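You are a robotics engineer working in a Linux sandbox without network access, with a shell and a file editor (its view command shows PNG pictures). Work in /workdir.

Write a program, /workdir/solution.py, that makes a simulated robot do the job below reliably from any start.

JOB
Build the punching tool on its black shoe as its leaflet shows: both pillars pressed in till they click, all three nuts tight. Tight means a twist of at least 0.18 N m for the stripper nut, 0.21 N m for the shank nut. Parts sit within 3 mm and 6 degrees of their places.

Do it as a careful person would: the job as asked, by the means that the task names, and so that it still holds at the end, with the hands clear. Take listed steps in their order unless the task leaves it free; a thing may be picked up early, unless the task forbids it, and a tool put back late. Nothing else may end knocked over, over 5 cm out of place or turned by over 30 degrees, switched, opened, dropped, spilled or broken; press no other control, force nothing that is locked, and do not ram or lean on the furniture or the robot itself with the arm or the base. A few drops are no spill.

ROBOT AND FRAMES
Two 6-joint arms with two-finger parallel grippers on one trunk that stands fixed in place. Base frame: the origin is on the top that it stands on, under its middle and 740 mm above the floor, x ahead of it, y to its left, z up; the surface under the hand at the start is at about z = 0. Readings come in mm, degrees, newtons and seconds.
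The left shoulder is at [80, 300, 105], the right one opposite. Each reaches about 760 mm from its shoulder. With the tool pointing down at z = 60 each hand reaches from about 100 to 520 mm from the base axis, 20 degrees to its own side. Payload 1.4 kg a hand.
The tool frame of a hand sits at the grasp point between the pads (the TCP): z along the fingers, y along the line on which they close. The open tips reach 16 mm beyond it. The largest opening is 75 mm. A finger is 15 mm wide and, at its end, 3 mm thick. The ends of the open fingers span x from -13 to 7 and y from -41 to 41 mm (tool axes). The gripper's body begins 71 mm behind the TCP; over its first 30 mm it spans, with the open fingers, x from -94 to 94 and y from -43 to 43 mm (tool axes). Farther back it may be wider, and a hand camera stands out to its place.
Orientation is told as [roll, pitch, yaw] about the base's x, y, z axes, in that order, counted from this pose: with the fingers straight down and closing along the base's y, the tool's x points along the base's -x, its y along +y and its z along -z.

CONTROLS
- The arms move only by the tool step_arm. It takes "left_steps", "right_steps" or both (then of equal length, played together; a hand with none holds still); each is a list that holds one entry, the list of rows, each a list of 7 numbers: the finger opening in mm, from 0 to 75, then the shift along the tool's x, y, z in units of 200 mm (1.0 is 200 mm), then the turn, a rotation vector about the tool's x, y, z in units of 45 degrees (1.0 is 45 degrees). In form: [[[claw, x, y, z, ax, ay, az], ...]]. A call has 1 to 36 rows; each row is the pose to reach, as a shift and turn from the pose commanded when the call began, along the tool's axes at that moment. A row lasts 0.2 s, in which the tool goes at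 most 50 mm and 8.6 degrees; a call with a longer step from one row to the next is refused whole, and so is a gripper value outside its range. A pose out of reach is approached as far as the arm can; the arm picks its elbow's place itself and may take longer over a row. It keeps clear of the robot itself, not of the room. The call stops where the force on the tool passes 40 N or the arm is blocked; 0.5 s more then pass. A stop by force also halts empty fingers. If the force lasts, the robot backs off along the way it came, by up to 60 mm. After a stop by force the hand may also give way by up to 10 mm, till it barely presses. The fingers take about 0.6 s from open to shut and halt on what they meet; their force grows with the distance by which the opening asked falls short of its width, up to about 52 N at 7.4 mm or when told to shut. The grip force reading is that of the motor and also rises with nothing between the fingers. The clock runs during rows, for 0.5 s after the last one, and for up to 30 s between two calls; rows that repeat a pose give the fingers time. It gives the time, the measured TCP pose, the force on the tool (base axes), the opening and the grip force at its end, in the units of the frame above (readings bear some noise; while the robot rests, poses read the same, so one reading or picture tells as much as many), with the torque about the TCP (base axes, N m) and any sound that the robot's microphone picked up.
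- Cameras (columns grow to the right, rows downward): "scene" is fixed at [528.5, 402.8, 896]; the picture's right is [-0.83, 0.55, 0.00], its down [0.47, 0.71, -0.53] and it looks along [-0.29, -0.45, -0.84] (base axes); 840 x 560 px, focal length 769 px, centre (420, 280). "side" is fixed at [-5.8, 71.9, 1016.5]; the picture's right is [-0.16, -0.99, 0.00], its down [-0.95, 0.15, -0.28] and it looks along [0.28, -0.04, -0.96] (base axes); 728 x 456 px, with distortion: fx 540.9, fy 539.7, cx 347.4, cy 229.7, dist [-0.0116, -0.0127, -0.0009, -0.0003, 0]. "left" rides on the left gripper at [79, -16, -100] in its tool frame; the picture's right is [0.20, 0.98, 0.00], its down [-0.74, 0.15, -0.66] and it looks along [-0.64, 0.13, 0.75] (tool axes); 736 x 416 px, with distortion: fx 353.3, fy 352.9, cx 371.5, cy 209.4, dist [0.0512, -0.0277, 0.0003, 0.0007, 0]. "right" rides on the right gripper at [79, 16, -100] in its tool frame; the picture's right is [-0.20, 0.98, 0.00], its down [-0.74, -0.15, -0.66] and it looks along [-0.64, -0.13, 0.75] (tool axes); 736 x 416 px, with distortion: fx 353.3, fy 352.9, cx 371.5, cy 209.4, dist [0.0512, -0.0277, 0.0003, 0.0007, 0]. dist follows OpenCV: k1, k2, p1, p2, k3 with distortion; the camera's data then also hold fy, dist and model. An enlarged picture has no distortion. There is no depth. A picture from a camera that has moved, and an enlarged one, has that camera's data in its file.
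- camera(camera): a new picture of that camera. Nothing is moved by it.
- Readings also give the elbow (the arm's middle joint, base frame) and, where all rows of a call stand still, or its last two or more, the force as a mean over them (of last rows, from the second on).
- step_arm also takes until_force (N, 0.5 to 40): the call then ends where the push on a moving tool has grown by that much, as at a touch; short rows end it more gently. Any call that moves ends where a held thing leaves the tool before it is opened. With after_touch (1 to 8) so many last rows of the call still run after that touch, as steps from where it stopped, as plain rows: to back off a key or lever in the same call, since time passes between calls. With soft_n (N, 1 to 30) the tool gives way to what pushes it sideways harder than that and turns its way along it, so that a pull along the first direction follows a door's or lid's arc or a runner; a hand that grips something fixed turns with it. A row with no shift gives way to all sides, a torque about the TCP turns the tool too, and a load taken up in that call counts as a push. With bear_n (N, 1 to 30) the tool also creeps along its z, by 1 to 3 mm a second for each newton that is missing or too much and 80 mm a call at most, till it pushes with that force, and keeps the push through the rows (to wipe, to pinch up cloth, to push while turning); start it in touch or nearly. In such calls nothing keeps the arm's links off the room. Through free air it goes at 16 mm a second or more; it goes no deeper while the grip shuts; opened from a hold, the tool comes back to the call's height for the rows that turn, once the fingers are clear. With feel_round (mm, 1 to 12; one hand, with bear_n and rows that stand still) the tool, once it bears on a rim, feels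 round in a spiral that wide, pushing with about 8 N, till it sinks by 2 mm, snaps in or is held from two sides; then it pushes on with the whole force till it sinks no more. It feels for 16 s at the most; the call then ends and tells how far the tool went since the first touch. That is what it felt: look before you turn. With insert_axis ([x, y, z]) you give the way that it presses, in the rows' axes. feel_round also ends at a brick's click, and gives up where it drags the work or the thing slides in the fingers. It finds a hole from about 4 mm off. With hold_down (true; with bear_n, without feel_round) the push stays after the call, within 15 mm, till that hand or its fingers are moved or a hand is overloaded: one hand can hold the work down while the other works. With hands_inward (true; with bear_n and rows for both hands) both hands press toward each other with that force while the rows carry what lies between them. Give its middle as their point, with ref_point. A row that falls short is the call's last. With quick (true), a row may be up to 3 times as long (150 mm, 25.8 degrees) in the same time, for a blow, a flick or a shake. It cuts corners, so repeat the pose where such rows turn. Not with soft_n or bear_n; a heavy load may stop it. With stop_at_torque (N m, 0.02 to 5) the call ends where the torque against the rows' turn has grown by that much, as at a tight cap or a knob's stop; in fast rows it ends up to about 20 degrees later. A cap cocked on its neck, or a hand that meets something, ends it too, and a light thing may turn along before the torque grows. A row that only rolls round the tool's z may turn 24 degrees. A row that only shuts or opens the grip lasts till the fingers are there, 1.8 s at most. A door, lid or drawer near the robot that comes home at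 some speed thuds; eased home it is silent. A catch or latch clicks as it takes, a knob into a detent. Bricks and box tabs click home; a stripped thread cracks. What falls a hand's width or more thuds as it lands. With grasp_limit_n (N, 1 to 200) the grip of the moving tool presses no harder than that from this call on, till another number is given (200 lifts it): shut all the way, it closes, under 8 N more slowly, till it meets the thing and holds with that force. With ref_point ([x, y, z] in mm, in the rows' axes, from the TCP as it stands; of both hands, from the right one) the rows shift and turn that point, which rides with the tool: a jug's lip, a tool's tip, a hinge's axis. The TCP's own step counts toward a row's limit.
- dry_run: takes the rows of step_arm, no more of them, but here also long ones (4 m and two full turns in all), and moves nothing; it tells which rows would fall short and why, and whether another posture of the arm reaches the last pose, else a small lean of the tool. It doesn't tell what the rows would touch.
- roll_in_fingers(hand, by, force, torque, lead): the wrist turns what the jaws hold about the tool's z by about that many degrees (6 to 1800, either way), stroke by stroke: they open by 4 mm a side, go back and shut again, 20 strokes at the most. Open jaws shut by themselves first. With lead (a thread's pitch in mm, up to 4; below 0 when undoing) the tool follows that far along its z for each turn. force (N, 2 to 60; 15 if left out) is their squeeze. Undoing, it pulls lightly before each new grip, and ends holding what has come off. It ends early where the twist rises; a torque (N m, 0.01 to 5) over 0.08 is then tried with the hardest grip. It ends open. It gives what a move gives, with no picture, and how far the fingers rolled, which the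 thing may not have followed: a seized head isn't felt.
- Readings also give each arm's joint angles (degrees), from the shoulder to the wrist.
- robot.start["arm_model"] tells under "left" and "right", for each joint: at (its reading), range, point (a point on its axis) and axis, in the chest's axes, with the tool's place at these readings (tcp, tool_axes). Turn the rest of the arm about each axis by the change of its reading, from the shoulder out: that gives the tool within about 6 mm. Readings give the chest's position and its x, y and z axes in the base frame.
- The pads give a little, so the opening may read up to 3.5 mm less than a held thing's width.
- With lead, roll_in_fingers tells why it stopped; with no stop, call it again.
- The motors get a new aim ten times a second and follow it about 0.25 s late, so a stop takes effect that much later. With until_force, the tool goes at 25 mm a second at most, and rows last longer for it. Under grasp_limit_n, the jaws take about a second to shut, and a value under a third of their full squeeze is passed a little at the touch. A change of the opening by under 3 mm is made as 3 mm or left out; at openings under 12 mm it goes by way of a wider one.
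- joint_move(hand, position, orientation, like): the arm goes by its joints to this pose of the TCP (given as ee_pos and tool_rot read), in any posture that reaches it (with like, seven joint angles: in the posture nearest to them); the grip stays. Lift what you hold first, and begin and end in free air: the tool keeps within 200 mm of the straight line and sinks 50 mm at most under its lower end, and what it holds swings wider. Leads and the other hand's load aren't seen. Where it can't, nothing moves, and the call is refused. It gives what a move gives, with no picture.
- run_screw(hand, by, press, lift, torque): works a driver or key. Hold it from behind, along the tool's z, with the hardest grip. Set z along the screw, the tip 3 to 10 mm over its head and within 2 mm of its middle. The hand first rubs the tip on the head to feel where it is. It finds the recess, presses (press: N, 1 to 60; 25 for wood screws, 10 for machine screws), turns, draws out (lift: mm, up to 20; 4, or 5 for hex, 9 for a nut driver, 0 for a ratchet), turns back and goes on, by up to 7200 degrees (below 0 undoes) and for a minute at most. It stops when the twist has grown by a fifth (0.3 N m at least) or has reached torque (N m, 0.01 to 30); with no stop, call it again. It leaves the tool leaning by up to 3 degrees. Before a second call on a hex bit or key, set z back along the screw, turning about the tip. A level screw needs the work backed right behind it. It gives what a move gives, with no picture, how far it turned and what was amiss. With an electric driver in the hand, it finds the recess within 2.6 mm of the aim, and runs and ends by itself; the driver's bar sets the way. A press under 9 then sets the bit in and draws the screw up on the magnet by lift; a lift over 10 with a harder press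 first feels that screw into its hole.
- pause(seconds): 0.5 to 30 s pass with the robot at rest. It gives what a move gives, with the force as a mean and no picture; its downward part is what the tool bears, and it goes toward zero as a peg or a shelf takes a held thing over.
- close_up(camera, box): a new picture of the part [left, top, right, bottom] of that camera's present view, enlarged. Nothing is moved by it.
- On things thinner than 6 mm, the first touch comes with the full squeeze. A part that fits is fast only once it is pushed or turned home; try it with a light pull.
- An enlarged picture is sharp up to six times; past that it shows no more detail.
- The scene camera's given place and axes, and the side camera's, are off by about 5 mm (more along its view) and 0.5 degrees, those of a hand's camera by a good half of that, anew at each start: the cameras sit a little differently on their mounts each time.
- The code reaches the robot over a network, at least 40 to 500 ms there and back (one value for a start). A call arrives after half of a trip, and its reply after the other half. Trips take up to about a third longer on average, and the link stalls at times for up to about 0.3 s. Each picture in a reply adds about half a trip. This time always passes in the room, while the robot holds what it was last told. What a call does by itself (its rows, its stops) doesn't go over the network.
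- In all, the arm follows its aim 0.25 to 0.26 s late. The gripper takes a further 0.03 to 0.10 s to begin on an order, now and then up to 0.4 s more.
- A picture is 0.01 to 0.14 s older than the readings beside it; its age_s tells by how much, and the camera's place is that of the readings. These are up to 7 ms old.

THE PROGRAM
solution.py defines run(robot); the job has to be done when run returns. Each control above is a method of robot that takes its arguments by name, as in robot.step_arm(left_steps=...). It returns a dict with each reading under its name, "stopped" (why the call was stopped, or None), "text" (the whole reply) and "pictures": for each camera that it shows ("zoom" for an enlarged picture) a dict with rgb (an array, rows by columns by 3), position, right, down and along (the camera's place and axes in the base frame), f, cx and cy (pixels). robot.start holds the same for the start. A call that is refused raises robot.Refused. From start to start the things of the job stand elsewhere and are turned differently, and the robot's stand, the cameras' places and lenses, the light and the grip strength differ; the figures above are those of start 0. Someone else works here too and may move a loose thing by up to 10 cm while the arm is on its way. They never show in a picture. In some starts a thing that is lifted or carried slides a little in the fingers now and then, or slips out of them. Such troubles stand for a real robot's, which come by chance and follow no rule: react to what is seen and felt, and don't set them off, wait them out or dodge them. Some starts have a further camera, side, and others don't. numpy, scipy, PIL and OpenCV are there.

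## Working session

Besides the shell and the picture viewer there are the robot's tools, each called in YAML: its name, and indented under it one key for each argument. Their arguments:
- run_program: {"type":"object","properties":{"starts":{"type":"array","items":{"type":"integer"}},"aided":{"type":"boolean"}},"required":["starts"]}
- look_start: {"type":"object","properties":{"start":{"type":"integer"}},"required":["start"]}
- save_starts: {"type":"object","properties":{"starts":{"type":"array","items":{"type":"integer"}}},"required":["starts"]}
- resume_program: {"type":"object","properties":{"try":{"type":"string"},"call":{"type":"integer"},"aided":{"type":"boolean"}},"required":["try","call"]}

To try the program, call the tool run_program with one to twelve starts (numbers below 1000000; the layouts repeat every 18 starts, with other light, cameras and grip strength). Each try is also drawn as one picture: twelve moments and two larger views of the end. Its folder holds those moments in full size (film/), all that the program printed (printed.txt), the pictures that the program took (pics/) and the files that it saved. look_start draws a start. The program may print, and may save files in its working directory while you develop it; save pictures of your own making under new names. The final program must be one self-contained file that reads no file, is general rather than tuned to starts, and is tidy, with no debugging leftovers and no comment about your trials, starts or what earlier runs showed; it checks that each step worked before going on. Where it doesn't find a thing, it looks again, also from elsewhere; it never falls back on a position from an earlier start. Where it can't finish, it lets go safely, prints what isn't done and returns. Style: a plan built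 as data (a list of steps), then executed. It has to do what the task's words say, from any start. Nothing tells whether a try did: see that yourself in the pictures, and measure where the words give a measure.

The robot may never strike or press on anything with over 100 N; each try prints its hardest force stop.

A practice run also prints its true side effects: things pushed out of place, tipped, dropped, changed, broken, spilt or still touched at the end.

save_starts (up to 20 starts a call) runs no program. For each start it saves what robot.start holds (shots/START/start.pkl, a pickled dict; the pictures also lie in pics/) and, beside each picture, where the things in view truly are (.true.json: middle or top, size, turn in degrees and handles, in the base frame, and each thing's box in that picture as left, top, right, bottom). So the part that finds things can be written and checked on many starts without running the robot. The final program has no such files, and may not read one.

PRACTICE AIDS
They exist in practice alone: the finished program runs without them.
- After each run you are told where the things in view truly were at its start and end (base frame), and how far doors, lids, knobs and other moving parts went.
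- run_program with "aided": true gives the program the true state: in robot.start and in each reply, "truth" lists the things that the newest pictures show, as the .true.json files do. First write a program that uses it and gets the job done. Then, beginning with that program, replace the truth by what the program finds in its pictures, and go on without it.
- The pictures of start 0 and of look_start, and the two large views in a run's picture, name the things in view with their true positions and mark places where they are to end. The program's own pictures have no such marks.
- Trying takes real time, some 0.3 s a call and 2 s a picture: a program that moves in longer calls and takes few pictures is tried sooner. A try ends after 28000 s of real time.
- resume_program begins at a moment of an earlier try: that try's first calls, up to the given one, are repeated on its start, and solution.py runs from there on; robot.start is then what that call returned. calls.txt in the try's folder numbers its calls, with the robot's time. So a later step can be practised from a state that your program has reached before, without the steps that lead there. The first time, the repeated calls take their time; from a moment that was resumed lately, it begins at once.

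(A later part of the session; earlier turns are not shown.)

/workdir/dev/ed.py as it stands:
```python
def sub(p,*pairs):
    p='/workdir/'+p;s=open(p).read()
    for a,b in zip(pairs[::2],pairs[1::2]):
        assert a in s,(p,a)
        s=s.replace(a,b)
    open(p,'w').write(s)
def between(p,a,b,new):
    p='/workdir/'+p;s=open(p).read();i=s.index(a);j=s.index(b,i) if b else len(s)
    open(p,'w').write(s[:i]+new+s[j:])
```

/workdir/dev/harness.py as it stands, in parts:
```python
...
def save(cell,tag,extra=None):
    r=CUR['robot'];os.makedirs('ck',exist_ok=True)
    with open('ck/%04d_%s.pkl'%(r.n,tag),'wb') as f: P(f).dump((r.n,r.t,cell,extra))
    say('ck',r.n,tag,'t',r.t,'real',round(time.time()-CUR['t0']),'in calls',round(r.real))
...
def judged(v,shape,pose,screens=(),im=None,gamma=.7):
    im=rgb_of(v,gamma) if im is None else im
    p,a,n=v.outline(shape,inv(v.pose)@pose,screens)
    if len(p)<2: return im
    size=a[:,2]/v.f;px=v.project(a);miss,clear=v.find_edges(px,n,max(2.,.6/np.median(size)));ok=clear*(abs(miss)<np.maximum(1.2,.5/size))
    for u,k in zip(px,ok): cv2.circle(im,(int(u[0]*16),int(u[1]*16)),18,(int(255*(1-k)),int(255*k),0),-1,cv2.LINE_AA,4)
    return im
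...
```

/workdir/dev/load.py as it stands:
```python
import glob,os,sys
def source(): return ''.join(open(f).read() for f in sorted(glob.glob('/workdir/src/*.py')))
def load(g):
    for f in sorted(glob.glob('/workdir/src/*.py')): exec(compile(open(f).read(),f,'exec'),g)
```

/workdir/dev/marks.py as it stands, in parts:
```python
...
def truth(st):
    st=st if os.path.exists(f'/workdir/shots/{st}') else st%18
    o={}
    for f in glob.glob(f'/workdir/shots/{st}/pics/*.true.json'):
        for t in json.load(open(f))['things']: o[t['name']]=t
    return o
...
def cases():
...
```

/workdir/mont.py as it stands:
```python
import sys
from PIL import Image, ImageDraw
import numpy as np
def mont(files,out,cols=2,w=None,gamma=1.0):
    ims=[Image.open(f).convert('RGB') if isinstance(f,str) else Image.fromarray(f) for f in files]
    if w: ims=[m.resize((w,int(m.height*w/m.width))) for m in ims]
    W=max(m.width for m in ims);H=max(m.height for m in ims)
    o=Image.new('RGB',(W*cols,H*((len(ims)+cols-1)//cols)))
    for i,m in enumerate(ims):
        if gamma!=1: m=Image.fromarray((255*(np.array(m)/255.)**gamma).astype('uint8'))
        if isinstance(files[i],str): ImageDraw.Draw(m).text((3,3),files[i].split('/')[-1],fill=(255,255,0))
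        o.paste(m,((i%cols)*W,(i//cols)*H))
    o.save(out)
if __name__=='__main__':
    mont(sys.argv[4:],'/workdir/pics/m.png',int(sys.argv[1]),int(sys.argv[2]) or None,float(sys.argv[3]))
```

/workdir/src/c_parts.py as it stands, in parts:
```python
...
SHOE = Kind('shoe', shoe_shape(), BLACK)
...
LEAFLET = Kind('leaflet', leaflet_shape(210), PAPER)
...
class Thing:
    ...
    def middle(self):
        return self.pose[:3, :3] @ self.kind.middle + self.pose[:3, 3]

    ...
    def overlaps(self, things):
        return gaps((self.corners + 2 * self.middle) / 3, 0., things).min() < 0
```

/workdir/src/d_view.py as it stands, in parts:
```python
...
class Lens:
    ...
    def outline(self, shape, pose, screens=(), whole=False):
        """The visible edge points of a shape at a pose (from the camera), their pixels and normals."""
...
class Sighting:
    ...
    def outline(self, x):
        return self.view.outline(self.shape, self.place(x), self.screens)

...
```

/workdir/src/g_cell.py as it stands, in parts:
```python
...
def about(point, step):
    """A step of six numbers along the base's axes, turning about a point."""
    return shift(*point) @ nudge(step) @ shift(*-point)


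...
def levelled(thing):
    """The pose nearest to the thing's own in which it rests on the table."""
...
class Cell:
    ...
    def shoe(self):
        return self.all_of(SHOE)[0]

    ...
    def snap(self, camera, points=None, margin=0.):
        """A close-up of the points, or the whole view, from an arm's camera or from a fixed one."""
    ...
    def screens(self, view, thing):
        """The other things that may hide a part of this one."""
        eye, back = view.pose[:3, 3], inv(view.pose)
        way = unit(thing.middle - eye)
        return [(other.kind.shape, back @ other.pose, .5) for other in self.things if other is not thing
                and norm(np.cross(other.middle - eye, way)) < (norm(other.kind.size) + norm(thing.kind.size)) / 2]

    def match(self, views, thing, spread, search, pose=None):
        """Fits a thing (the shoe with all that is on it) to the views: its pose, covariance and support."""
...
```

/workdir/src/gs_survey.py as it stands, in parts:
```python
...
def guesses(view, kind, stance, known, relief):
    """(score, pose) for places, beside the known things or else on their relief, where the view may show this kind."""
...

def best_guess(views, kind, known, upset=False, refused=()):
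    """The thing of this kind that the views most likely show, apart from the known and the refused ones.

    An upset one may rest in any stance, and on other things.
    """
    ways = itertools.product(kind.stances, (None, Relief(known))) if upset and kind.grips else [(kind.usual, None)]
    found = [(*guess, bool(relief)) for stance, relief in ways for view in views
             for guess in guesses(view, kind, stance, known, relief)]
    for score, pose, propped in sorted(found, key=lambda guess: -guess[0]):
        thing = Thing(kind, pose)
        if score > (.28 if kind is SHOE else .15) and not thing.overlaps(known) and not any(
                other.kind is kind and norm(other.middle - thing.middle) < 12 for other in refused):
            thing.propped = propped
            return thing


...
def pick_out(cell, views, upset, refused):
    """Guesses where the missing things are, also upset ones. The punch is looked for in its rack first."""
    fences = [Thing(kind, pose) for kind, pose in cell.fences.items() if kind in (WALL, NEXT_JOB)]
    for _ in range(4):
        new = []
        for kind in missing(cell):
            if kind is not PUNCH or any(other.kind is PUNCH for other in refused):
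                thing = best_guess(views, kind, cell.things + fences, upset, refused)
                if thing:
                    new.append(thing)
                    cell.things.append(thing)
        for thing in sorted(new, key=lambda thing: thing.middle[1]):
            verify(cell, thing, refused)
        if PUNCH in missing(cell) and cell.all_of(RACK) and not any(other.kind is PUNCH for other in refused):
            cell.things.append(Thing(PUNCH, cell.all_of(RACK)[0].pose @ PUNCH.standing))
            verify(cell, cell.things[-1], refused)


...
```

```bash
cd /workdir; cat > dev/marks2.py <<'E'
from marks import *
for st,c in cases():
    if len(sys.argv)>1 and st%2!=int(sys.argv[1]): continue
    vs=[c.snap(k) for k in c.cameras];kind=LEAFLET
    s0=best_guess(vs,SHOE,c.things)
    sb=norm(s0.middle[:2]-truth(st)['die shoe']['centre'][:2])>25
    g=sorted([(s,Thing(kind,p),cam.name) for v,cam in zip(vs,c.cameras) for s,p in guesses(v,kind,kind.usual,c.things,None)],key=lambda x:-x[0])
    top=[]
    for x in g[:300]:
        if len(top)<8 and not x[1].overlaps(c.things) and all(norm(x[1].middle-y[1].middle)>50 for y in top): top.append(x)
    res=[]
    for s,t,_ in top:
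        ev=[]
        for v in vs:
            pose,cov,sup=c.match([v],t,[15,15,5,.005,.005,.05],15)
            n=len(v.outline(kind.shape,inv(v.pose)@pose,c.screens(v,t))[0])
            ev.append((sup,n))
        res.append((sum((a-.35)*n for a,n in ev),s,t,ev))
    res.sort(key=lambda r:-r[0])
    print(st%18,st,'SHOEBAD'*bool(sb),' | '.join(f"{e:.0f} {s:.2f} {t.middle[:2].round().astype(int)} "+' '.join(f'{a:.2f}x{n}' for a,n in ev) for e,s,t,ev in res[:2]),'<<<'*bool(res[1][0]>.7*res[0][0]),flush=True)
E
(timeout 570 dev/py /workdir/dev/marks2.py 0 > /tmp/m0 2>&1 & timeout 570 dev/py /workdir/dev/marks2.py 1 > /tmp/m1 2>&1; wait); cat /tmp/m0 /tmp/m1 | sort -n | cut -c1-200
```

```text
0 1008  106 0.38 [613 -49] 0.93x111 0.66x131 | 70 0.26 [612  76] 0.59x97 0.78x108 
0 108  221 0.43 [613 -38] 0.95x180 0.98x180 | 77 0.21 [612  32] 0.58x180 0.54x180 
0 144  129 0.35 [613 -60] 0.95x180 0.49x151 | 52 0.26 [612  87] 0.59x180 0.43x107 
0 162  119 0.39 [624 -60] 0.95x111 0.78x121 | 36 0.23 [613 106] 0.63x109 0.40x105 
0 90  187 0.36 [601 -49] 0.95x167 0.84x180 | 45 0.21 [613  29] 0.40x180 0.56x180 
1 1009  168 0.42 [513 -49] 0.85x160 0.87x170 | 96 0.25 [513  18] 0.61x170 0.74x133 
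1 109  117 0.40 [524 -35] 0.75x172 0.71x135 | 49 0.21 [513  29] 0.58x166 0.43x125 
1 145  92 0.22 [524 120] 0.67x162 0.63x149 | 76 0.21 [513  18] 0.61x159 0.63x129 <<<
1 163  135 0.39 [524 -60] 0.75x180 0.70x180 | 87 0.20 [513  18] 0.60x180 0.60x172 
1 91  147 0.36 [513 -46] 0.75x147 0.97x143 | 67 0.23 [502  73] 0.60x130 0.66x112 
2 1010  165 0.34 [601   6] 0.95x158 0.92x123 | 67 0.20 [601 129] 0.67x108 0.66x103 
2 110  146 0.35 [601   6] 0.85x137 0.87x151 | 61 0.20 [590  92] 0.46x118 0.69x139 
2 128  121 0.37 [613   6] 0.95x115 0.83x109 | 20 0.16 [231 230] 0.42x129 0.69x33 
2 146  34 0.28 [590 140] 0.47x38 0.63x104 | 15 0.19 [ 633 -122] 0.12x26 0.52x124 
2 92  151 0.39 [590   4] 0.97x180 0.60x161 | 57 0.23 [612 126] 0.47x125 0.65x136 
3 1011  156 0.33 [546 -82] 0.93x82 0.97x174 | 68 0.26 [546  51] 0.57x106 0.70x129 
3 111  78 0.36 [590 -82] 0.98x118 0.37x148 | 61 0.21 [557  62] 0.56x112 0.74x97 <<<
3 147  141 0.39 [557 -71] 0.75x179 0.90x123 | 88 0.19 [557  18] 0.63x164 0.73x111 
3 75  179 0.35 [557 -82] 0.87x131 0.97x180 | 71 0.27 [557  40] 0.60x114 0.66x135 
3 93  160 0.36 [567 -74] 0.95x114 0.88x173 | 72 0.25 [557  40] 0.61x108 0.66x138 
4 1012  117 0.27 [ 590 -196] 0.85x137 0.85x98 | 65 0.22 [567 -52] 0.60x142 0.75x72 
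4 112  78 0.29 [ 590 -230] 0.62x111 0.64x166 | 41 0.17 [ 635 -260] 0.60x112 0.45x133 
4 148  65 0.39 [ 599 -188] 0.60x180 0.54x103 | 13 0.16 [578  12] 0.42x162 0.37x84 
4 76  50 0.30 [ 588 -210] 0.59x142 0.44x180 | 41 0.16 [ 601 -329] 0.44x136 0.52x168 <<<
4 94  207 0.38 [ 590 -196] 0.94x180 0.95x165 | 17 0.32 [ 620 -314] 0.33x180 0.50x137 
5 1013  83 0.34 [624  40] 0.95x101 0.47x180 | 11 0.22 [611 -33] 0.30x99 0.45x161 
5 113  142 0.39 [601  54] 0.98x110 0.76x180 | 1 0.18 [646  -2] 0.38x106 0.33x180 
5 149  51 0.24 [612  -2] 0.59x110 0.57x115 | 19 0.33 [624  51] 0.48x114 0.39x123 
5 95  142 0.32 [624  51] 0.88x139 0.99x108 | 13 0.16 [613 -16] 0.47x126 0.33x110 
6 1014  40 0.35 [ 568 -179] 0.68x78 0.43x176 | 33 0.20 [ 590 -285] 0.35x87 0.54x180 <<<
6 114  108 0.38 [ 557 -171] 0.61x180 0.69x180 | 65 0.36 [557   9] 0.66x180 0.41x161 
6 150  111 0.42 [ 568 -149] 0.56x178 0.86x147 | 76 0.26 [568  21] 0.62x162 0.62x118 
7 1015  80 0.36 [601  40] 0.64x128 0.70x125 | 44 0.13 [590 320] 0.60x120 0.44x149 
7 115  127 0.35 [590  40] 0.96x147 0.56x180 | 35 0.19 [646 117] 0.46x144 0.45x180 
7 133  166 0.34 [590  43] 0.76x143 0.96x176 | 85 0.14 [590 -24] 0.61x133 0.63x180 
7 151  117 0.38 [601  40] 0.84x137 0.74x126 | 25 0.21 [646 -13] 0.46x108 0.45x128 
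7 79  111 0.33 [579  51] 0.69x150 0.71x166 | 1 0.22 [645 126] 0.39x141 0.32x180 
7 97  166 0.36 [590  43] 0.96x150 0.91x132 | 21 0.23 [646  -2] 0.41x116 0.43x161 
8 1016  188 0.36 [601 -57] 0.95x175 0.97x136 | 78 0.22 [612  98] 0.61x150 0.76x94 
8 116  101 0.35 [624 -79] 0.62x111 0.74x180 | 52 0.24 [635  98] 0.52x117 0.52x180 
8 152  77 0.22 [624 120] 0.59x162 0.59x163 | 35 0.35 [624 -38] 0.39x133 0.51x180 
9 1017  171 0.35 [568 -49] 0.93x159 0.96x130 | 80 0.21 [568  76] 0.59x169 0.67x124 
9 117  165 0.40 [568 -46] 0.75x180 0.91x166 | 94 0.17 [568 129] 0.65x161 0.64x155 
9 153  176 0.41 [568 -49] 0.95x180 0.98x108 | 72 0.23 [579 132] 0.60x177 0.56x133 
9 81  114 0.28 [579 -57] 0.67x140 0.85x138 | 56 0.19 [590 337] 0.63x180 0.38x147 
10 100  169 0.29 [601 -90] 0.94x105 0.96x176 | 30 0.22 [601   9] 0.50x112 0.44x148 
10 1000  146 0.44 [613 -71] 0.79x167 0.87x137 | 94 0.24 [613   6] 0.66x180 0.71x106 
10 1018  173 0.43 [613 -82] 0.87x160 0.87x174 | 84 0.22 [613  51] 0.57x173 0.75x112 
10 154  221 0.40 [613 -71] 0.96x180 0.97x180 | 121 0.26 [613  29] 0.66x180 0.77x154 
10 64  207 0.45 [613 -82] 0.96x180 0.89x180 | 104 0.27 [635  18] 0.58x180 0.76x153 
11 1001  152 0.30 [ 590 -301] 0.92x138 0.93x128 | 48 0.21 [601  -2] 0.53x117 0.60x105 
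11 101  164 0.45 [ 590 -290] 0.95x180 0.67x180 | 3 0.21 [612 320] 0.42x134 0.17x30 
11 1019  59 0.20 [ 579 -293] 0.60x97 0.60x134 | 24 0.27 [624 328] 0.49x165 0.35x32 
11 155  114 0.33 [ 590 -312] 0.48x137 0.88x180 | 16 0.21 [ 642 -280] 0.40x159 0.42x120 
11 65  200 0.41 [ 579 -301] 0.97x180 0.84x180 | 56 0.20 [ 635 -357] 0.43x180 0.58x180 
12 1002  163 0.46 [524 -27] 0.94x161 0.81x149 | 70 0.26 [513 106] 0.58x123 0.73x110 
12 102  200 0.36 [535 -27] 0.96x180 0.94x153 | 78 0.22 [524 117] 0.56x180 0.63x144 
12 120  155 0.30 [535 -27] 0.96x135 0.85x147 | 42 0.22 [534 103] 0.41x108 0.59x149 
12 156  72 0.35 [545 -30] 0.96x111 0.39x105 | 28 0.24 [535 151] 0.51x114 0.46x96 
12 66  119 0.31 [545 -19] 0.90x130 0.79x107 | 49 0.21 [535 117] 0.67x72 0.57x117 
12 84  91 0.34 [523 -19] 0.79x161 0.50x138 | 42 0.22 [523  59] 0.53x152 0.47x131 
13 1003  136 0.44 [ 601 -160] 0.96x149 0.74x117 | 71 0.26 [ 646 -135] 0.58x159 0.62x130 
13 103  213 0.43 [ 613 -160] 0.96x180 0.93x176 | 97 0.21 [601  29] 0.65x172 0.63x162 
13 121  136 0.33 [ 612 -168] 0.89x70 0.96x162 | 62 0.27 [624 262] 0.70x126 0.58x76 
13 157  175 0.34 [ 613 -149] 0.94x134 0.94x161 | 54 0.25 [601 265] 0.59x180 0.44x125 
13 67  105 0.37 [ 601 -168] 0.94x165 0.40x180 | 38 0.31 [601  32] 0.59x139 0.38x132 
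14 1004  136 0.32 [624 -60] 0.90x118 0.95x117 | 61 0.18 [613  18] 0.53x138 0.62x137 
14 104  148 0.43 [624 -49] 0.94x144 0.79x142 | 90 0.24 [624 132] 0.60x174 0.64x157 
14 122  98 0.40 [613 -60] 0.95x110 0.60x131 | 15 0.23 [357 228] 0.41x160 0.40x89 
14 158  151 0.35 [635 -60] 0.91x129 0.85x158 | 62 0.23 [624 120] 0.57x158 0.58x114 
15 1005  172 0.38 [613 -49] 0.95x169 0.97x114 | 76 0.19 [601  21] 0.59x180 0.60x133 
15 105  82 0.38 [612 -46] 0.80x142 0.45x180 | 74 0.21 [590 109] 0.58x114 0.73x127 <<<
15 123  55 0.19 [590 106] 0.59x133 0.54x119 | 49 0.16 [579   6] 0.41x157 0.64x134 <<<
15 159  172 0.40 [612 -46] 0.92x180 0.98x108 | 52 0.28 [612  43] 0.57x173 0.47x106 
15 69  98 0.40 [613 -38] 0.65x107 0.88x125 | 59 0.24 [601 106] 0.69x107 0.65x76 
15 87  153 0.38 [601 -38] 0.96x180 0.60x175 | 64 0.21 [601 265] 0.55x180 0.78x64 
16 1006  129 0.30 [557 -60] 0.89x119 0.96x108 | 69 0.22 [557  18] 0.54x163 0.65x127 
16 106  186 0.34 [579 -57] 0.86x161 0.93x180 | 80 0.18 [557  40] 0.64x147 0.56x176 
16 124  134 0.33 [568 -38] 0.96x120 0.75x152 | 53 0.18 [557 328] 0.55x124 0.55x142 
16 160  160 0.36 [557 -57] 0.97x124 0.96x136 | 38 0.23 [646 -79] 0.54x105 0.49x132 
16 70  138 0.29 [568 -38] 0.78x172 0.92x113 | 89 0.23 [557 129] 0.60x162 0.65x164 
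17 1007  133 0.28 [ 635 -193] 0.83x123 0.80x161 | 80 0.16 [624  29] 0.61x173 0.66x114 
17 107  204 0.46 [ 624 -204] 0.92x167 0.96x180 | 48 0.23 [601 206] 0.58x180 0.42x104 
17 125  182 0.43 [ 624 -204] 0.95x176 0.97x124 | 55 0.23 [635  18] 0.58x180 0.48x111 
17 161  113 0.28 [ 635 -216] 0.69x67 0.87x171 | 29 0.20 [624   6] 0.46x121 0.45x151 
17 71  141 0.35 [ 635 -238] 0.70x127 0.89x177 | 50 0.20 [613 217] 0.56x155 0.52x100 
```

```bash
cd /workdir; cat > /tmp/e.py <<'E'
from ed import *
sub('src/gs_survey.py','''def best_guess(views, kind, known, upset=False, refused=()):
    """The thing of this kind that the views most likely show, apart from the known and the refused ones.
''','''def likely_things(views, kind, known, upset=False, refused=()):
    """Things of this kind that the views may show, the likeliest first, apart from the known and the refused ones.
''','''            thing.propped = propped
            return thing
''','''            thing.propped = propped
            yield thing
''','''thing = best_guess(views, kind, cell.things + fences, upset, refused)''','''thing = next(likely_things(views, kind, cell.things + fences, upset, refused), None)''')
E
PYTHONPATH=/workdir/dev dev/py /tmp/e.py; cat dev/py; cat > dev/marks2.py <<'E'
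from marks import *
import time
for st,c in cases():
    if len(sys.argv)>1 and st%2!=int(sys.argv[1]): continue
    vs=[c.snap(k) for k in c.cameras];kind=LEAFLET
    top=[];t0=time.process_time()
    for t in likely_things(vs,kind,c.things):
        if len(top)<8 and all(norm(t.middle-y.middle)>25 for y in top): top.append(t)
    res=[]
    for t in top:
        ev=[]
        for v in vs:
            rough=[c.match([v],t,[15,15,5,.005,.005,.05],s)[0] for s in (0,15,30)]
            pose,cov,sup=max((c.match([v],t,[8,8,5,.005,.005,.03],0,p) for p in rough),key=lambda f:f[2])
            n=len(v.outline(kind.shape,inv(v.pose)@pose,c.screens(v,t))[0])
            res.append((sup,n,Thing(kind,pose)))
    res.sort(key=lambda r:-r[0]*r[1]/(r[1]+10))
    res=[res[0]]+[r for r in res if norm(r[2].middle-res[0][2].middle)>40][:1]
    print(st%18,st,' | '.join(f"{a:.2f}x{n} {t.middle.round().astype(int)}" for a,n,t in res),'<<<'*bool(res[-1][0]>res[0][0]-.1),round(time.process_time()-t0),flush=True)
E
(timeout 570 dev/py /workdir/dev/marks2.py 0 > /tmp/m0 2>&1 & timeout 570 dev/py /workdir/dev/marks2.py 1 > /tmp/m1 2>&1; wait); cat /tmp/m0 /tmp/m1 | sort -n | cut -c1-200
```

```text
#!/bin/bash
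cd /workdir/dev; OMP_NUM_THREADS=1 PYTHONPATH=/workdir/dev:$PYTHONPATH exec python "$@"
0 1008 0.93x111 [605 -48 138] | 0.79x108 [608  66 142]  2
0 108 0.97x180 [614 -53 125] | 0.59x180 [612  30 133]  2
0 144 0.94x180 [605 -59 129] | 0.62x180 [607 112 128]  2
0 162 0.95x111 [610 -58 142] | 0.65x107 [613 122 131]  2
0 90 0.97x167 [606 -55 134] | 0.62x159 [618 115 125]  2
1 1009 0.91x160 [510 -48 137] | 0.79x124 [526  56 137]  2
1 109 0.98x137 [515 -50 139] | 0.70x94 [517  88 138]  2
1 145 0.67x162 [515 114 132] | 0.62x159 [515  17 133] <<< 2
1 163 0.95x180 [513 -60 139] | 0.60x180 [517  14 134]  2
1 91 0.96x143 [509 -60 133] | 0.66x112 [510  79 133]  2
2 1010 0.95x158 [599   1 139] | 0.72x119 [595 113 134]  2
2 110 0.87x151 [606   0 135] | 0.69x139 [599 102 135]  2
2 128 0.95x115 [598   5 140] | 0.70x34 [232 230 132]  2
2 146 0.79x52 [ 64 109 133] | 0.76x37 [598 120 132] <<< 2
2 92 0.97x180 [588   1 133] | 0.71x159 [628 -20 126]  2
3 1011 0.98x174 [566 -85 124] | 0.76x137 [560  20 124]  2
3 111 0.97x118 [564 -85 142] | 0.76x92 [555  62 127]  2
3 147 0.91x123 [561 -88 134] | 0.69x99 [555  73 133]  2
3 75 0.97x180 [561 -90 134] | 0.70x103 [658 -87 132]  2
3 93 0.95x114 [557 -80 138] | 0.69x107 [549  60 136]  2
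4 1012 0.85x137 [ 588 -195  138] | 0.75x72 [576 -59 129] <<< 2
4 112 0.93x108 [ 596 -203  135] | 0.78x52 [ 73 118 133]  2
4 148 0.90x111 [ 611 -226  128] | 0.45x144 [640  32 134]  1
4 76 0.64x172 [ 599 -308  137] | 0.58x161 [603 322 132] <<< 2
4 94 0.97x164 [ 585 -193  147] | 0.75x52 [ 60 118 133]  2
5 1013 0.95x101 [610  36 142] | 0.44x158 [612 -26 131]  2
5 113 0.98x110 [612  44 137] | 0.64x180 [605 -18 127]  2
5 149 0.69x52 [  62 -135  133] | 0.62x108 [611  -6 133] <<< 2
5 95 0.99x108 [610  46 138] | 0.47x126 [612 -15 132]  2
6 1014 0.93x83 [ 557 -149  133] | 0.69x70 [557  12 132]  2
6 114 0.96x180 [ 555 -152  137] | 0.75x104 [556 266 134]  2
6 150 0.98x146 [ 567 -155  126] | 0.64x118 [568   5 126]  2
7 1015 0.72x129 [587  39 129] | 0.40x118 [600 -41 132]  1
7 115 0.95x148 [592  32 136] | 0.51x145 [641 121 129]  2
7 133 0.97x176 [598  44 127] | 0.79x163 [600 122 126]  2
7 151 0.94x127 [589  24 132] | 0.48x117 [630  35 134]  2
7 79 0.96x149 [593  40 135] | 0.46x137 [661 137 132]  2
7 97 0.96x150 [593  39 137] | 0.47x122 [653  22 133]  2
8 1016 0.97x136 [613 -45 125] | 0.83x100 [616  61 125]  2
8 116 0.95x113 [610 -45 135] | 0.85x180 [629 -87 129] <<< 2
8 152 0.86x180 [625 -33 128] | 0.63x159 [630 147 130]  2
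9 1017 0.96x130 [572 -53 144] | 0.77x112 [572  21 144]  2
9 117 0.90x167 [577 -52 129] | 0.66x161 [569 132 130]  2
9 153 0.96x180 [566 -53 140] | 0.62x177 [571 124 132]  2
9 81 0.86x137 [571 -50 134] | 0.65x180 [591 340 130]  2
10 100 0.96x176 [599 -90 127] | 0.60x109 [611  26 130]  2
10 1000 0.87x137 [608 -87 137] | 0.77x106 [604  26 137]  2
10 1018 0.96x174 [620 -80 130] | 0.80x120 [619  27 126]  2
10 154 0.98x180 [621 -80 130] | 0.77x154 [618  25 129]  2
10 64 0.97x180 [608 -80 136] | 0.75x153 [608  26 135]  2
11 1001 0.92x138 [ 588 -298  142] | 0.70x133 [ 582 -344  138]  2
11 101 0.96x180 [ 583 -318  129] | 0.52x134 [616 316 132]  2
11 1019 0.83x133 [ 578 -302  133] | 0.55x160 [631 350 126]  2
11 155 0.87x180 [ 584 -293  136] | 0.71x52 [ 49 120 134]  2
11 65 0.96x180 [ 582 -301  140] | 0.56x126 [616 312 127]  2
12 1002 0.94x161 [526 -29 133] | 0.80x113 [532  67 133]  2
12 102 0.96x180 [531 -27 134] | 0.72x142 [531  81 130]  2
12 120 0.96x135 [530 -29 137] | 0.60x149 [534 105 137]  2
12 156 0.96x111 [538 -33 140] | 0.52x115 [532 153 131]  1
12 66 0.95x113 [537 -30 132] | 0.73x109 [530  78 132]  2
12 84 0.97x160 [530 -23 135] | 0.62x153 [526  82 130]  2
13 1003 0.96x149 [ 602 -162  135] | 0.66x171 [600  10 137]  1
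13 103 0.96x180 [ 605 -160  139] | 0.65x172 [605  17 132]  2
13 121 0.97x162 [ 614 -161  144] | 0.72x126 [620 260 134]  2
13 157 0.95x134 [ 606 -154  141] | 0.69x171 [605  23 136]  2
13 67 0.95x165 [ 605 -169  127] | 0.58x141 [581  19 140]  2
14 1004 0.95x117 [614 -49 125] | 0.62x137 [613  17 126]  2
14 104 0.95x144 [617 -51 136] | 0.64x158 [627 132 128]  2
14 122 0.95x110 [608 -63 141] | 0.50x107 [612 117 134]  2
14 158 0.88x129 [618 -57 141] | 0.69x127 [616  72 125]  2
15 1005 0.95x169 [604 -44 139] | 0.67x152 [605 112 131]  2
15 105 0.98x180 [601 -49 115] | 0.72x127 [588 117 126]  2
15 123 0.97x154 [598 -47 131] | 0.70x131 [598 114 131]  2
15 159 0.98x108 [599 -41 133] | 0.74x105 [596 117 140]  2
15 69 0.88x125 [615 -52 126] | 0.69x107 [608 119 133]  2
15 87 0.98x137 [596 -30 138] | 0.82x114 [597  74 137]  2
16 1006 0.96x108 [574 -55 125] | 0.66x127 [573  22 125]  1
16 106 0.93x180 [570 -48 135] | 0.69x145 [565  60 135]  2
16 124 0.96x120 [559 -47 139] | 0.59x101 [645 -68 132]  2
16 160 0.96x136 [563 -52 141] | 0.66x124 [554 109 132]  2
16 70 0.92x113 [563 -41 137] | 0.65x164 [563 130 138]  2
17 1007 0.88x123 [ 623 -204  141] | 0.92x31 [  41 -493  133] <<< 2
17 107 0.96x180 [ 637 -210  130] | 0.63x180 [606 211 136]  2
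17 125 0.97x124 [ 640 -205  138] | 0.66x117 [ 656 -118  130]  2
17 161 0.90x169 [ 626 -224  140] | 0.56x151 [621  12 141]  2
17 71 0.93x138 [ 622 -204  139] | 0.59x155 [614 217 134]  2
```

```bash
cd /workdir; cat > /tmp/c.py <<'E'
from marks import *
ims=[]
for st,c in cases():
    if st not in (145,146,76,149,1015,148): continue
    vs=[c.snap(k) for k in c.cameras];kind=LEAFLET
    t=next(likely_things(vs,kind,c.things))
    for j,v in enumerate(vs):
        pose,_,s=c.match([v],t,[15,15,5,.005,.005,.05],15);print(st,j,s)
        f=f'/tmp/h{st}_{j}.png';Image.fromarray(judged(v,kind.shape,pose)).save(f);ims.append(f)
os.system('/workdir/dev/py /workdir/mont.py 4 500 1 '+' '.join(ims))
E
dev/py /tmp/c.py
```

```text
76 0 0.5881629
76 1 0.44030368
145 0 0.3875215
145 1 0.424031
146 0 0.42970276
146 1 0.37714925
148 0 0.60430485
148 1 0.5384708
149 0 0.4752824
149 1 0.39054587
1015 0 0.6394514
1015 1 0.69735706
```

View /workdir/pics/m.png

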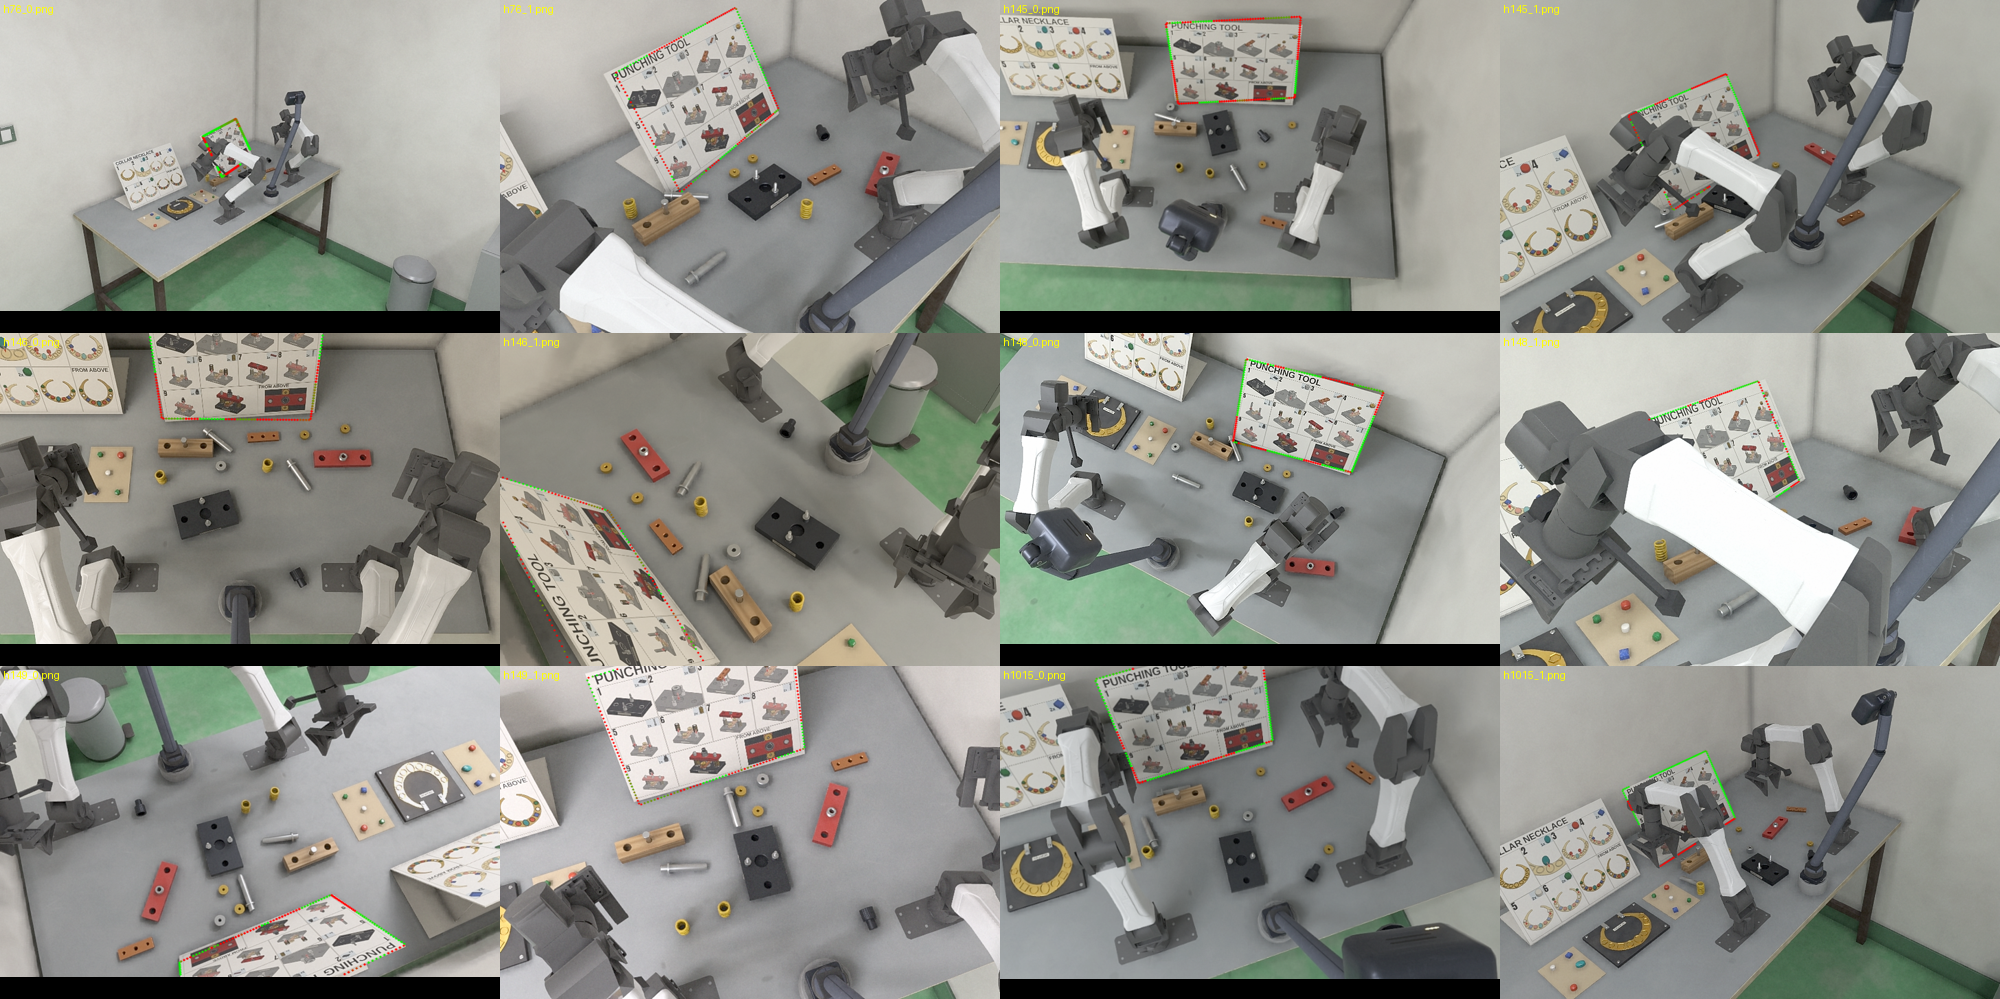

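```bash
cd /workdir; cat > dev/marks2.py <<'E'
from marks import *
import time
def home_in(cell,views,thing):
    best=(thing.pose,None,-1)
    spread=np.array([8,8,5,.004,.004,.03])
    for k in range(30):
        start=about(thing.middle,cell.rng.normal(size=6)*spread*(k>0))@levelled(Thing(thing.kind,best[0]))
        best=max(best,cell.match(views,thing,spread,6*(k%2),start),key=lambda f:f[2])
    return best
for st,c in cases():
    if len(sys.argv)>1 and st%2!=int(sys.argv[1]): continue
    vs=[c.snap(k) for k in c.cameras];kind=LEAFLET
    c.things.append(next(likely_things(vs,SHOE,c.things)))
    top=[];t0=time.process_time()
    for t in likely_things(vs,kind,c.things):
        if len(top)<5 and t.pose[0,3]>c.shoe.middle[0] and all(norm(t.middle-y.middle)>40 for y in top): top.append(t)
    res=[]
    for t in top:
        ev=[]
        for v in vs:
            pose,cov,sup=home_in(c,[v],t)
            n=len(v.outline(kind.shape,inv(v.pose)@pose,c.screens(v,t))[0])
            res.append((sup,n,Thing(kind,pose)))
    res.sort(key=lambda r:-r[0]*r[1]/(r[1]+10))
    res=[res[0]]+[r for r in res if norm(r[2].middle-res[0][2].middle)>40][:1]
    print(st%18,st,' | '.join(f"{a:.2f}x{n} {t.middle.round().astype(int)}" for a,n,t in res),'<<<'*bool(res[-1][0]>res[0][0]-.1),round(time.process_time()-t0),flush=True)
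E
(timeout 570 dev/py /workdir/dev/marks2.py 0 > /tmp/m0 2>&1 & timeout 570 dev/py /workdir/dev/marks2.py 1 > /tmp/m1 2>&1; wait); cat /tmp/m0 /tmp/m1 | sort -n | cut -c1-200 | awk '{printf "%s\n", $0}' | paste - - ; cat dev/harness.py | head -80
```

```text
0 1008 0.97x121 [608 -47 141] | 0.74x111 [608  17 144]  5	0 108 0.96x180 [609 -44 139] | 0.65x180 [610 127 141]  6
0 144 0.94x180 [604 -58 132] | 0.74x103 [608 113 143]  5	0 162 0.95x111 [611 -59 140] | 0.65x109 [613 111 136]  5
0 90 0.96x168 [611 -55 128] | 0.65x117 [619 248 124]  5	1 1009 0.95x159 [507 -49 143] | 0.80x125 [525  51 137]  5
1 109 0.90x138 [532 -56 128] | 0.70x128 [515   8 139]  5	1 145 0.95x165 [510 -57 140] | 0.75x131 [496 -20 140]  5
1 163 0.96x180 [512 -60 142] | 0.65x180 [515 111 135]  6	1 91 0.97x143 [509 -60 133] | 0.75x89 [508 147 134]  5
2 1010 0.96x158 [599   1 139] | 0.82x113 [598 104 141]  5	2 110 0.98x138 [598  -2 133] | 0.74x120 [596 105 126]  5
2 128 0.96x117 [598   5 137] | 0.42x144 [ 518 -400  125]  3	2 146 0.87x128 [591  -8 126] | 0.73x104 [582 137 131]  4
2 92 0.97x180 [588   1 133] | 0.71x60 [543 321 136]  5	3 1011 0.98x174 [565 -85 124] | 0.73x123 [558  75 123]  5
3 111 0.98x118 [565 -85 140] | 0.76x92 [555  62 127]  5	3 147 0.97x178 [557 -72 144] | 0.71x99 [556  73 133]  5
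3 75 0.97x180 [559 -89 135] | 0.75x104 [663 -87 119]  5	3 93 0.96x115 [558 -80 134] | 0.73x130 [560  61 132]  5
4 1012 0.85x138 [ 588 -194  142] | 0.80x61 [578 -79 129] <<< 5	4 112 0.96x108 [ 594 -206  136] | 0.61x137 [ 619 -305  131]  5
4 148 0.94x180 [ 586 -197  137] | 0.53x168 [578   8 136]  4	4 76 0.94x180 [ 584 -197  137] | 0.66x172 [ 600 -308  137]  5
4 94 0.96x180 [ 587 -195  133] | 0.64x180 [ 606 -304  128]  5	5 1013 0.95x101 [610  37 142] | 0.45x158 [612 -28 127]  5
5 113 0.81x180 [606  35 127] | 0.67x180 [606 -67 126]  5	5 149 0.85x119 [633  49 131] | 0.64x112 [610   6 125]  5
5 95 0.99x108 [610  46 137] | 0.42x180 [519 249 133]  5	6 1014 0.93x85 [ 561 -148  124] | 0.73x111 [561  35 126]  5
6 114 0.96x180 [ 556 -154  132] | 0.72x180 [553  19 136]  6	6 150 0.98x176 [ 562 -151  142] | 0.65x162 [563  19 142]  5
7 1015 0.93x127 [592  37 132] | 0.60x122 [593 -25 130]  3	7 115 0.93x180 [593  36 127] | 0.60x132 [668 125 138]  5
7 133 0.97x176 [598  44 127] | 0.78x163 [600 121 126]  5	7 151 0.95x138 [593  38 135] | 0.70x137 [606 104 122]  4
7 79 0.81x169 [582  50 129] | 0.52x140 [655 137 129]  5	7 97 0.97x150 [595  39 132] | 0.73x163 [596 119 132]  5
8 1016 0.97x136 [612 -45 126] | 0.77x110 [616  26 123]  5	8 116 0.95x113 [609 -45 135] | 0.85x180 [628 -86 129]  5
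8 152 0.86x180 [624 -34 129] | 0.60x162 [620 117 127]  6	9 1017 0.96x130 [572 -54 143] | 0.93x133 [606 -84 129] <<< 5
9 117 0.94x180 [564 -47 137] | 0.68x161 [570 133 128]  5	9 153 0.96x180 [566 -53 140] | 0.69x109 [531   0 144]  5
9 81 0.86x139 [573 -52 133] | 0.67x130 [564 377 135]  5	10 100 0.95x176 [598 -89 129] | 0.76x150 [598  15 126]  4
10 1000 0.96x166 [610 -81 140] | 0.78x107 [605  21 137]  5	10 1018 0.95x174 [619 -79 131] | 0.83x120 [620  23 126]  5
10 154 0.98x180 [620 -79 131] | 0.79x154 [618  26 129]  5	10 64 0.96x180 [608 -80 137] | 0.80x153 [607  25 137]  5
11 1001 0.92x138 [ 588 -298  141] | 0.69x125 [ 585 -101  137]  5	11 101 0.95x180 [ 587 -295  136] | 0.55x130 [620 350 125]  5
11 1019 0.88x132 [ 578 -303  133] | 0.77x161 [649 348 122]  5	11 155 0.91x180 [ 584 -295  134] | 0.58x148 [ 607 -350  120]  5
11 65 0.97x180 [ 583 -301  138] | 0.66x180 [ 584 -347  135]  5	12 1002 0.94x161 [526 -29 132] | 0.74x108 [527 120 135]  5
12 102 0.96x180 [531 -27 134] | 0.69x141 [535  30 130]  5	12 120 0.96x135 [530 -29 137] | 0.63x152 [529 174 137]  5
12 156 0.96x111 [538 -33 139] | 0.54x116 [529 178 130]  5	12 66 0.86x111 [537 -17 132] | 0.74x107 [643 -38 134]  5
12 84 0.98x161 [529 -23 136] | 0.71x134 [537  24 139]  5	13 1003 0.96x149 [ 602 -162  135] | 0.66x171 [600  10 137]  5
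13 103 0.96x180 [ 605 -160  137] | 0.66x172 [606  18 130]  5	13 121 0.96x69 [ 608 -160  145] | 0.78x76 [607 254 127]  5
13 157 0.94x134 [ 605 -154  142] | 0.63x180 [611 267 143]  5	13 67 0.95x165 [ 604 -169  127] | 0.64x136 [609  29 138]  5
14 1004 0.95x117 [613 -49 126] | 0.65x130 [613  -2 126]  5	14 104 0.95x144 [617 -51 136] | 0.65x157 [626 135 128]  4
14 122 0.95x110 [608 -63 139] | 0.62x108 [614 116 128]  5	14 158 0.93x129 [618 -57 139] | 0.70x127 [616  71 125]  5
15 1005 0.95x169 [603 -44 141] | 0.66x150 [603  94 139]  4	15 105 0.98x141 [608 -48 138] | 0.72x125 [587 117 126]  5
15 123 0.82x138 [609 -55 114] | 0.72x131 [596 113 137]  5	15 159 0.98x109 [599 -41 133] | 0.65x160 [605  65 143]  5
15 69 0.96x109 [605 -43 136] | 0.70x107 [608 119 133]  5	15 87 0.97x180 [600 -42 138] | 0.68x165 [ 603 -149  133]  5
16 1006 0.96x108 [573 -56 125] | 0.65x128 [572  22 126]  5	16 106 0.93x180 [569 -48 135] | 0.70x145 [564  60 136]  6
16 124 0.67x151 [565 -35 121] | 0.64x102 [639 -66 136] <<< 5	16 160 0.97x124 [554 -61 132] | 0.65x124 [556 109 130]  5
16 70 0.92x113 [563 -40 137] | 0.68x164 [563 131 138]  5	17 1007 0.88x123 [ 622 -205  142] | 0.71x115 [624  14 125]  3
17 107 0.97x180 [ 635 -208  132] | 0.65x180 [605 207 145]  5	17 125 0.95x176 [ 626 -209  132] | 0.68x180 [624  16 142]  5
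17 161 0.93x87 [659 410 128] | 0.66x174 [ 625 -196  141]  5	17 71 0.94x138 [ 622 -204  139] | 0.72x124 [ 625 -247  131]  5
"""Practice only: logging proxy, overlays, checkpoints, truth."""
import sys,pickle,json,glob,time,os,io
sys.path.insert(0,'/workdir/dev');sys.path.insert(0,'/workdir')
from load import load
load(globals())
from mont import mont
from PIL import Image
np.set_printoptions(suppress=True,linewidth=200,precision=2)
LOG=None;DRY=0;G=globals()
def log(*a):
    global LOG
    if LOG is None: LOG=open('log.txt','a')
    print(*a,file=LOG,flush=True)
def say(*a): print(*a,flush=True);log('>>',*a)
class Proxy:
    def __init__(s,robot): s.r=robot;s.start=robot.start;s.Refused=robot.Refused;s.n=0;s.truth=[];s.t=robot.start.get('time_s',0);s.last=robot.start;s.real=0
    def __getattr__(s,name):
        f=getattr(s.r,name)
        def call(**kw):
            t=time.time();r=f(**kw);s.n+=1;s.real+=time.time()-t
            if 'truth' in r and r.get('pictures'): s.truth=r['truth']
            if 'time_s' in r:
                s.t=r['time_s'];s.last=r;h=kw.get('hand') or ('left' if 'left_steps' in kw else 'right')
                extra=[l for l in r['text'].split('\n') if not l.startswith(('time_s','left_','right_','chest')) and 'joints allow' not in l]
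                log(s.n,name,h,'t',s.t,'rows',len(kw.get(h+'_steps',[[]])[0]),{k:v for k,v in kw.items() if 'steps' not in k and k not in('hand','position','orientation')} or '',r[h+'_ee_pos'],r[h+'_tool_rot'],'F',r[h+'_force'],'T',r[h+'_ft_torque'],'w',r[h+'_width'],r[h+'_grip_force'],r['stopped'] or '',' | '.join(extra))
            elif name=='dry_run':
                s.n-=DRY
                if 'every row' not in r['text']: log(s.n,'VET',r['text'][:250].replace('\n',' '))
            else: log(s.n,name,kw)
            return r
        return call
KINDS={k.name:k for k in G.values() if isinstance(k,Kind)}
KINDS['row of the leaflets']=BACKDROP
NAMES={'die shoe':SHOE,'die spring':SPRING,'round die':DIE,'stripper bar':BAR,'punch plate':PLATE,'round punch':PUNCH,'guide pillar':PILLAR,'stripper nut':NUT,'shank nut':SHANK}
def true_pose(t):
    k=NAMES[t['name']];c=t['centre'];yaw=t['yaw']*DEG
    if t['tilt']>45:
        p=on_table(k.lying,0,0,yaw+(np.pi if k is SHANK else 0));m=p[:3,:3]@k.middle+p[:3,3];return shift(c[0]-m[0],c[1]-m[1])@p
    return shift(c[0],c[1],t['foot_top_z'][0])@turn('z',yaw+(np.pi/2 if k is BAR else 0))
def truth_things(truth):
    out=[Thing(NAMES[t['name']],true_pose(t)) for t in truth if t['name'] in NAMES]
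    p=[t for t in out if t.kind is PUNCH][0].pose[:3,3]
    return out+[Thing(RACK,on_table(RACK.standing,p[0],p[1],np.pi/2)),Thing(LEAFLET,shift(p[0]+115,p[1]-199)),Thing(LEAFLET,shift(p[0]+112,p[1]+395))]
def layout_truth(n):
    T={}
    for f in glob.glob(f'/workdir/shots/{n%18}/pics/*.true.json'):
        for t in json.load(open(f))['things']: T[(t['name'],tuple(t['centre']))]=t
    return list(T.values())
def start_number(): return int(os.getcwd().split('start')[-1].split('_')[0])
def rgb_of(view,gamma=.7): return np.ascontiguousarray((255*((np.exp(view.image)-14).clip(0,255)/255)**gamma).astype('uint8'))
def draw(im,view,shape,pose,screens=(),col=(0,255,0)):
    p,a,n=view.outline(shape,pose,screens)
    for u in view.project(a): cv2.circle(im,(int(u[0]*16),int(u[1]*16)),14,col,-1,cv2.LINE_AA,4)
    return im
CUR={}
def watch():
    f0=G['fit']
    def fit(sightings,start,*a,**k):
        x,C=f0(sightings,start,*a,**k)
        if CUR.get('mute'): return x,C
        os.makedirs('fits',exist_ok=True);n=CUR['robot'].n
        for v in {s.view for s in sightings}:
            im=CUR['im'] if CUR.get('view') is v else rgb_of(v)
            for s in sightings:
                if s.view is v: draw(im,v,s.shape,s.place(x),s.screens)
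            CUR['im'],CUR['view']=im,v
            Image.fromarray(im).save('fits/%04d.jpg'%n,quality=88)
        pickle.dump([(s.view.pose,s.place(x),s.support,next((k.name for k in KINDS.values() if k.shape is s.shape),None),s.view.screens[0][1] if s.view.screens else None) for s in sightings],open('fits/%04d.pkl'%n,'ab'))
        log('   fit',x[:3],np.degrees(x[3:6]),'sd',np.sqrt(np.diag(C))[:3],'sup',[(round(s.support,2),s.count) for s in sightings])
        return x,C
    G['fit']=fit
    s0=Cell.snap
    def snap(cell,camera,*a,**k):
        v=s0(cell,camera,*a,**k);os.makedirs('snaps',exist_ok=True);w=copy.copy(v);w.image=None;w.answers={}
        jpg=cv2.imencode('.png',np.rint(np.exp(v.image)-14).clip(0,255).astype('uint8'))[1] if CUR.get('keep',True) else None
        with open('snaps/%04d_%s.pkl'%(CUR['robot'].n,sys._getframe(1).f_code.co_name),'wb') as f: P(f).dump((cell,w,jpg,camera.name,CUR.get('subject')))
        return v
    Cell.snap=snap
    l0=Cell.look_at
    def look_at(cell,arm,thing,*a,**k):
```

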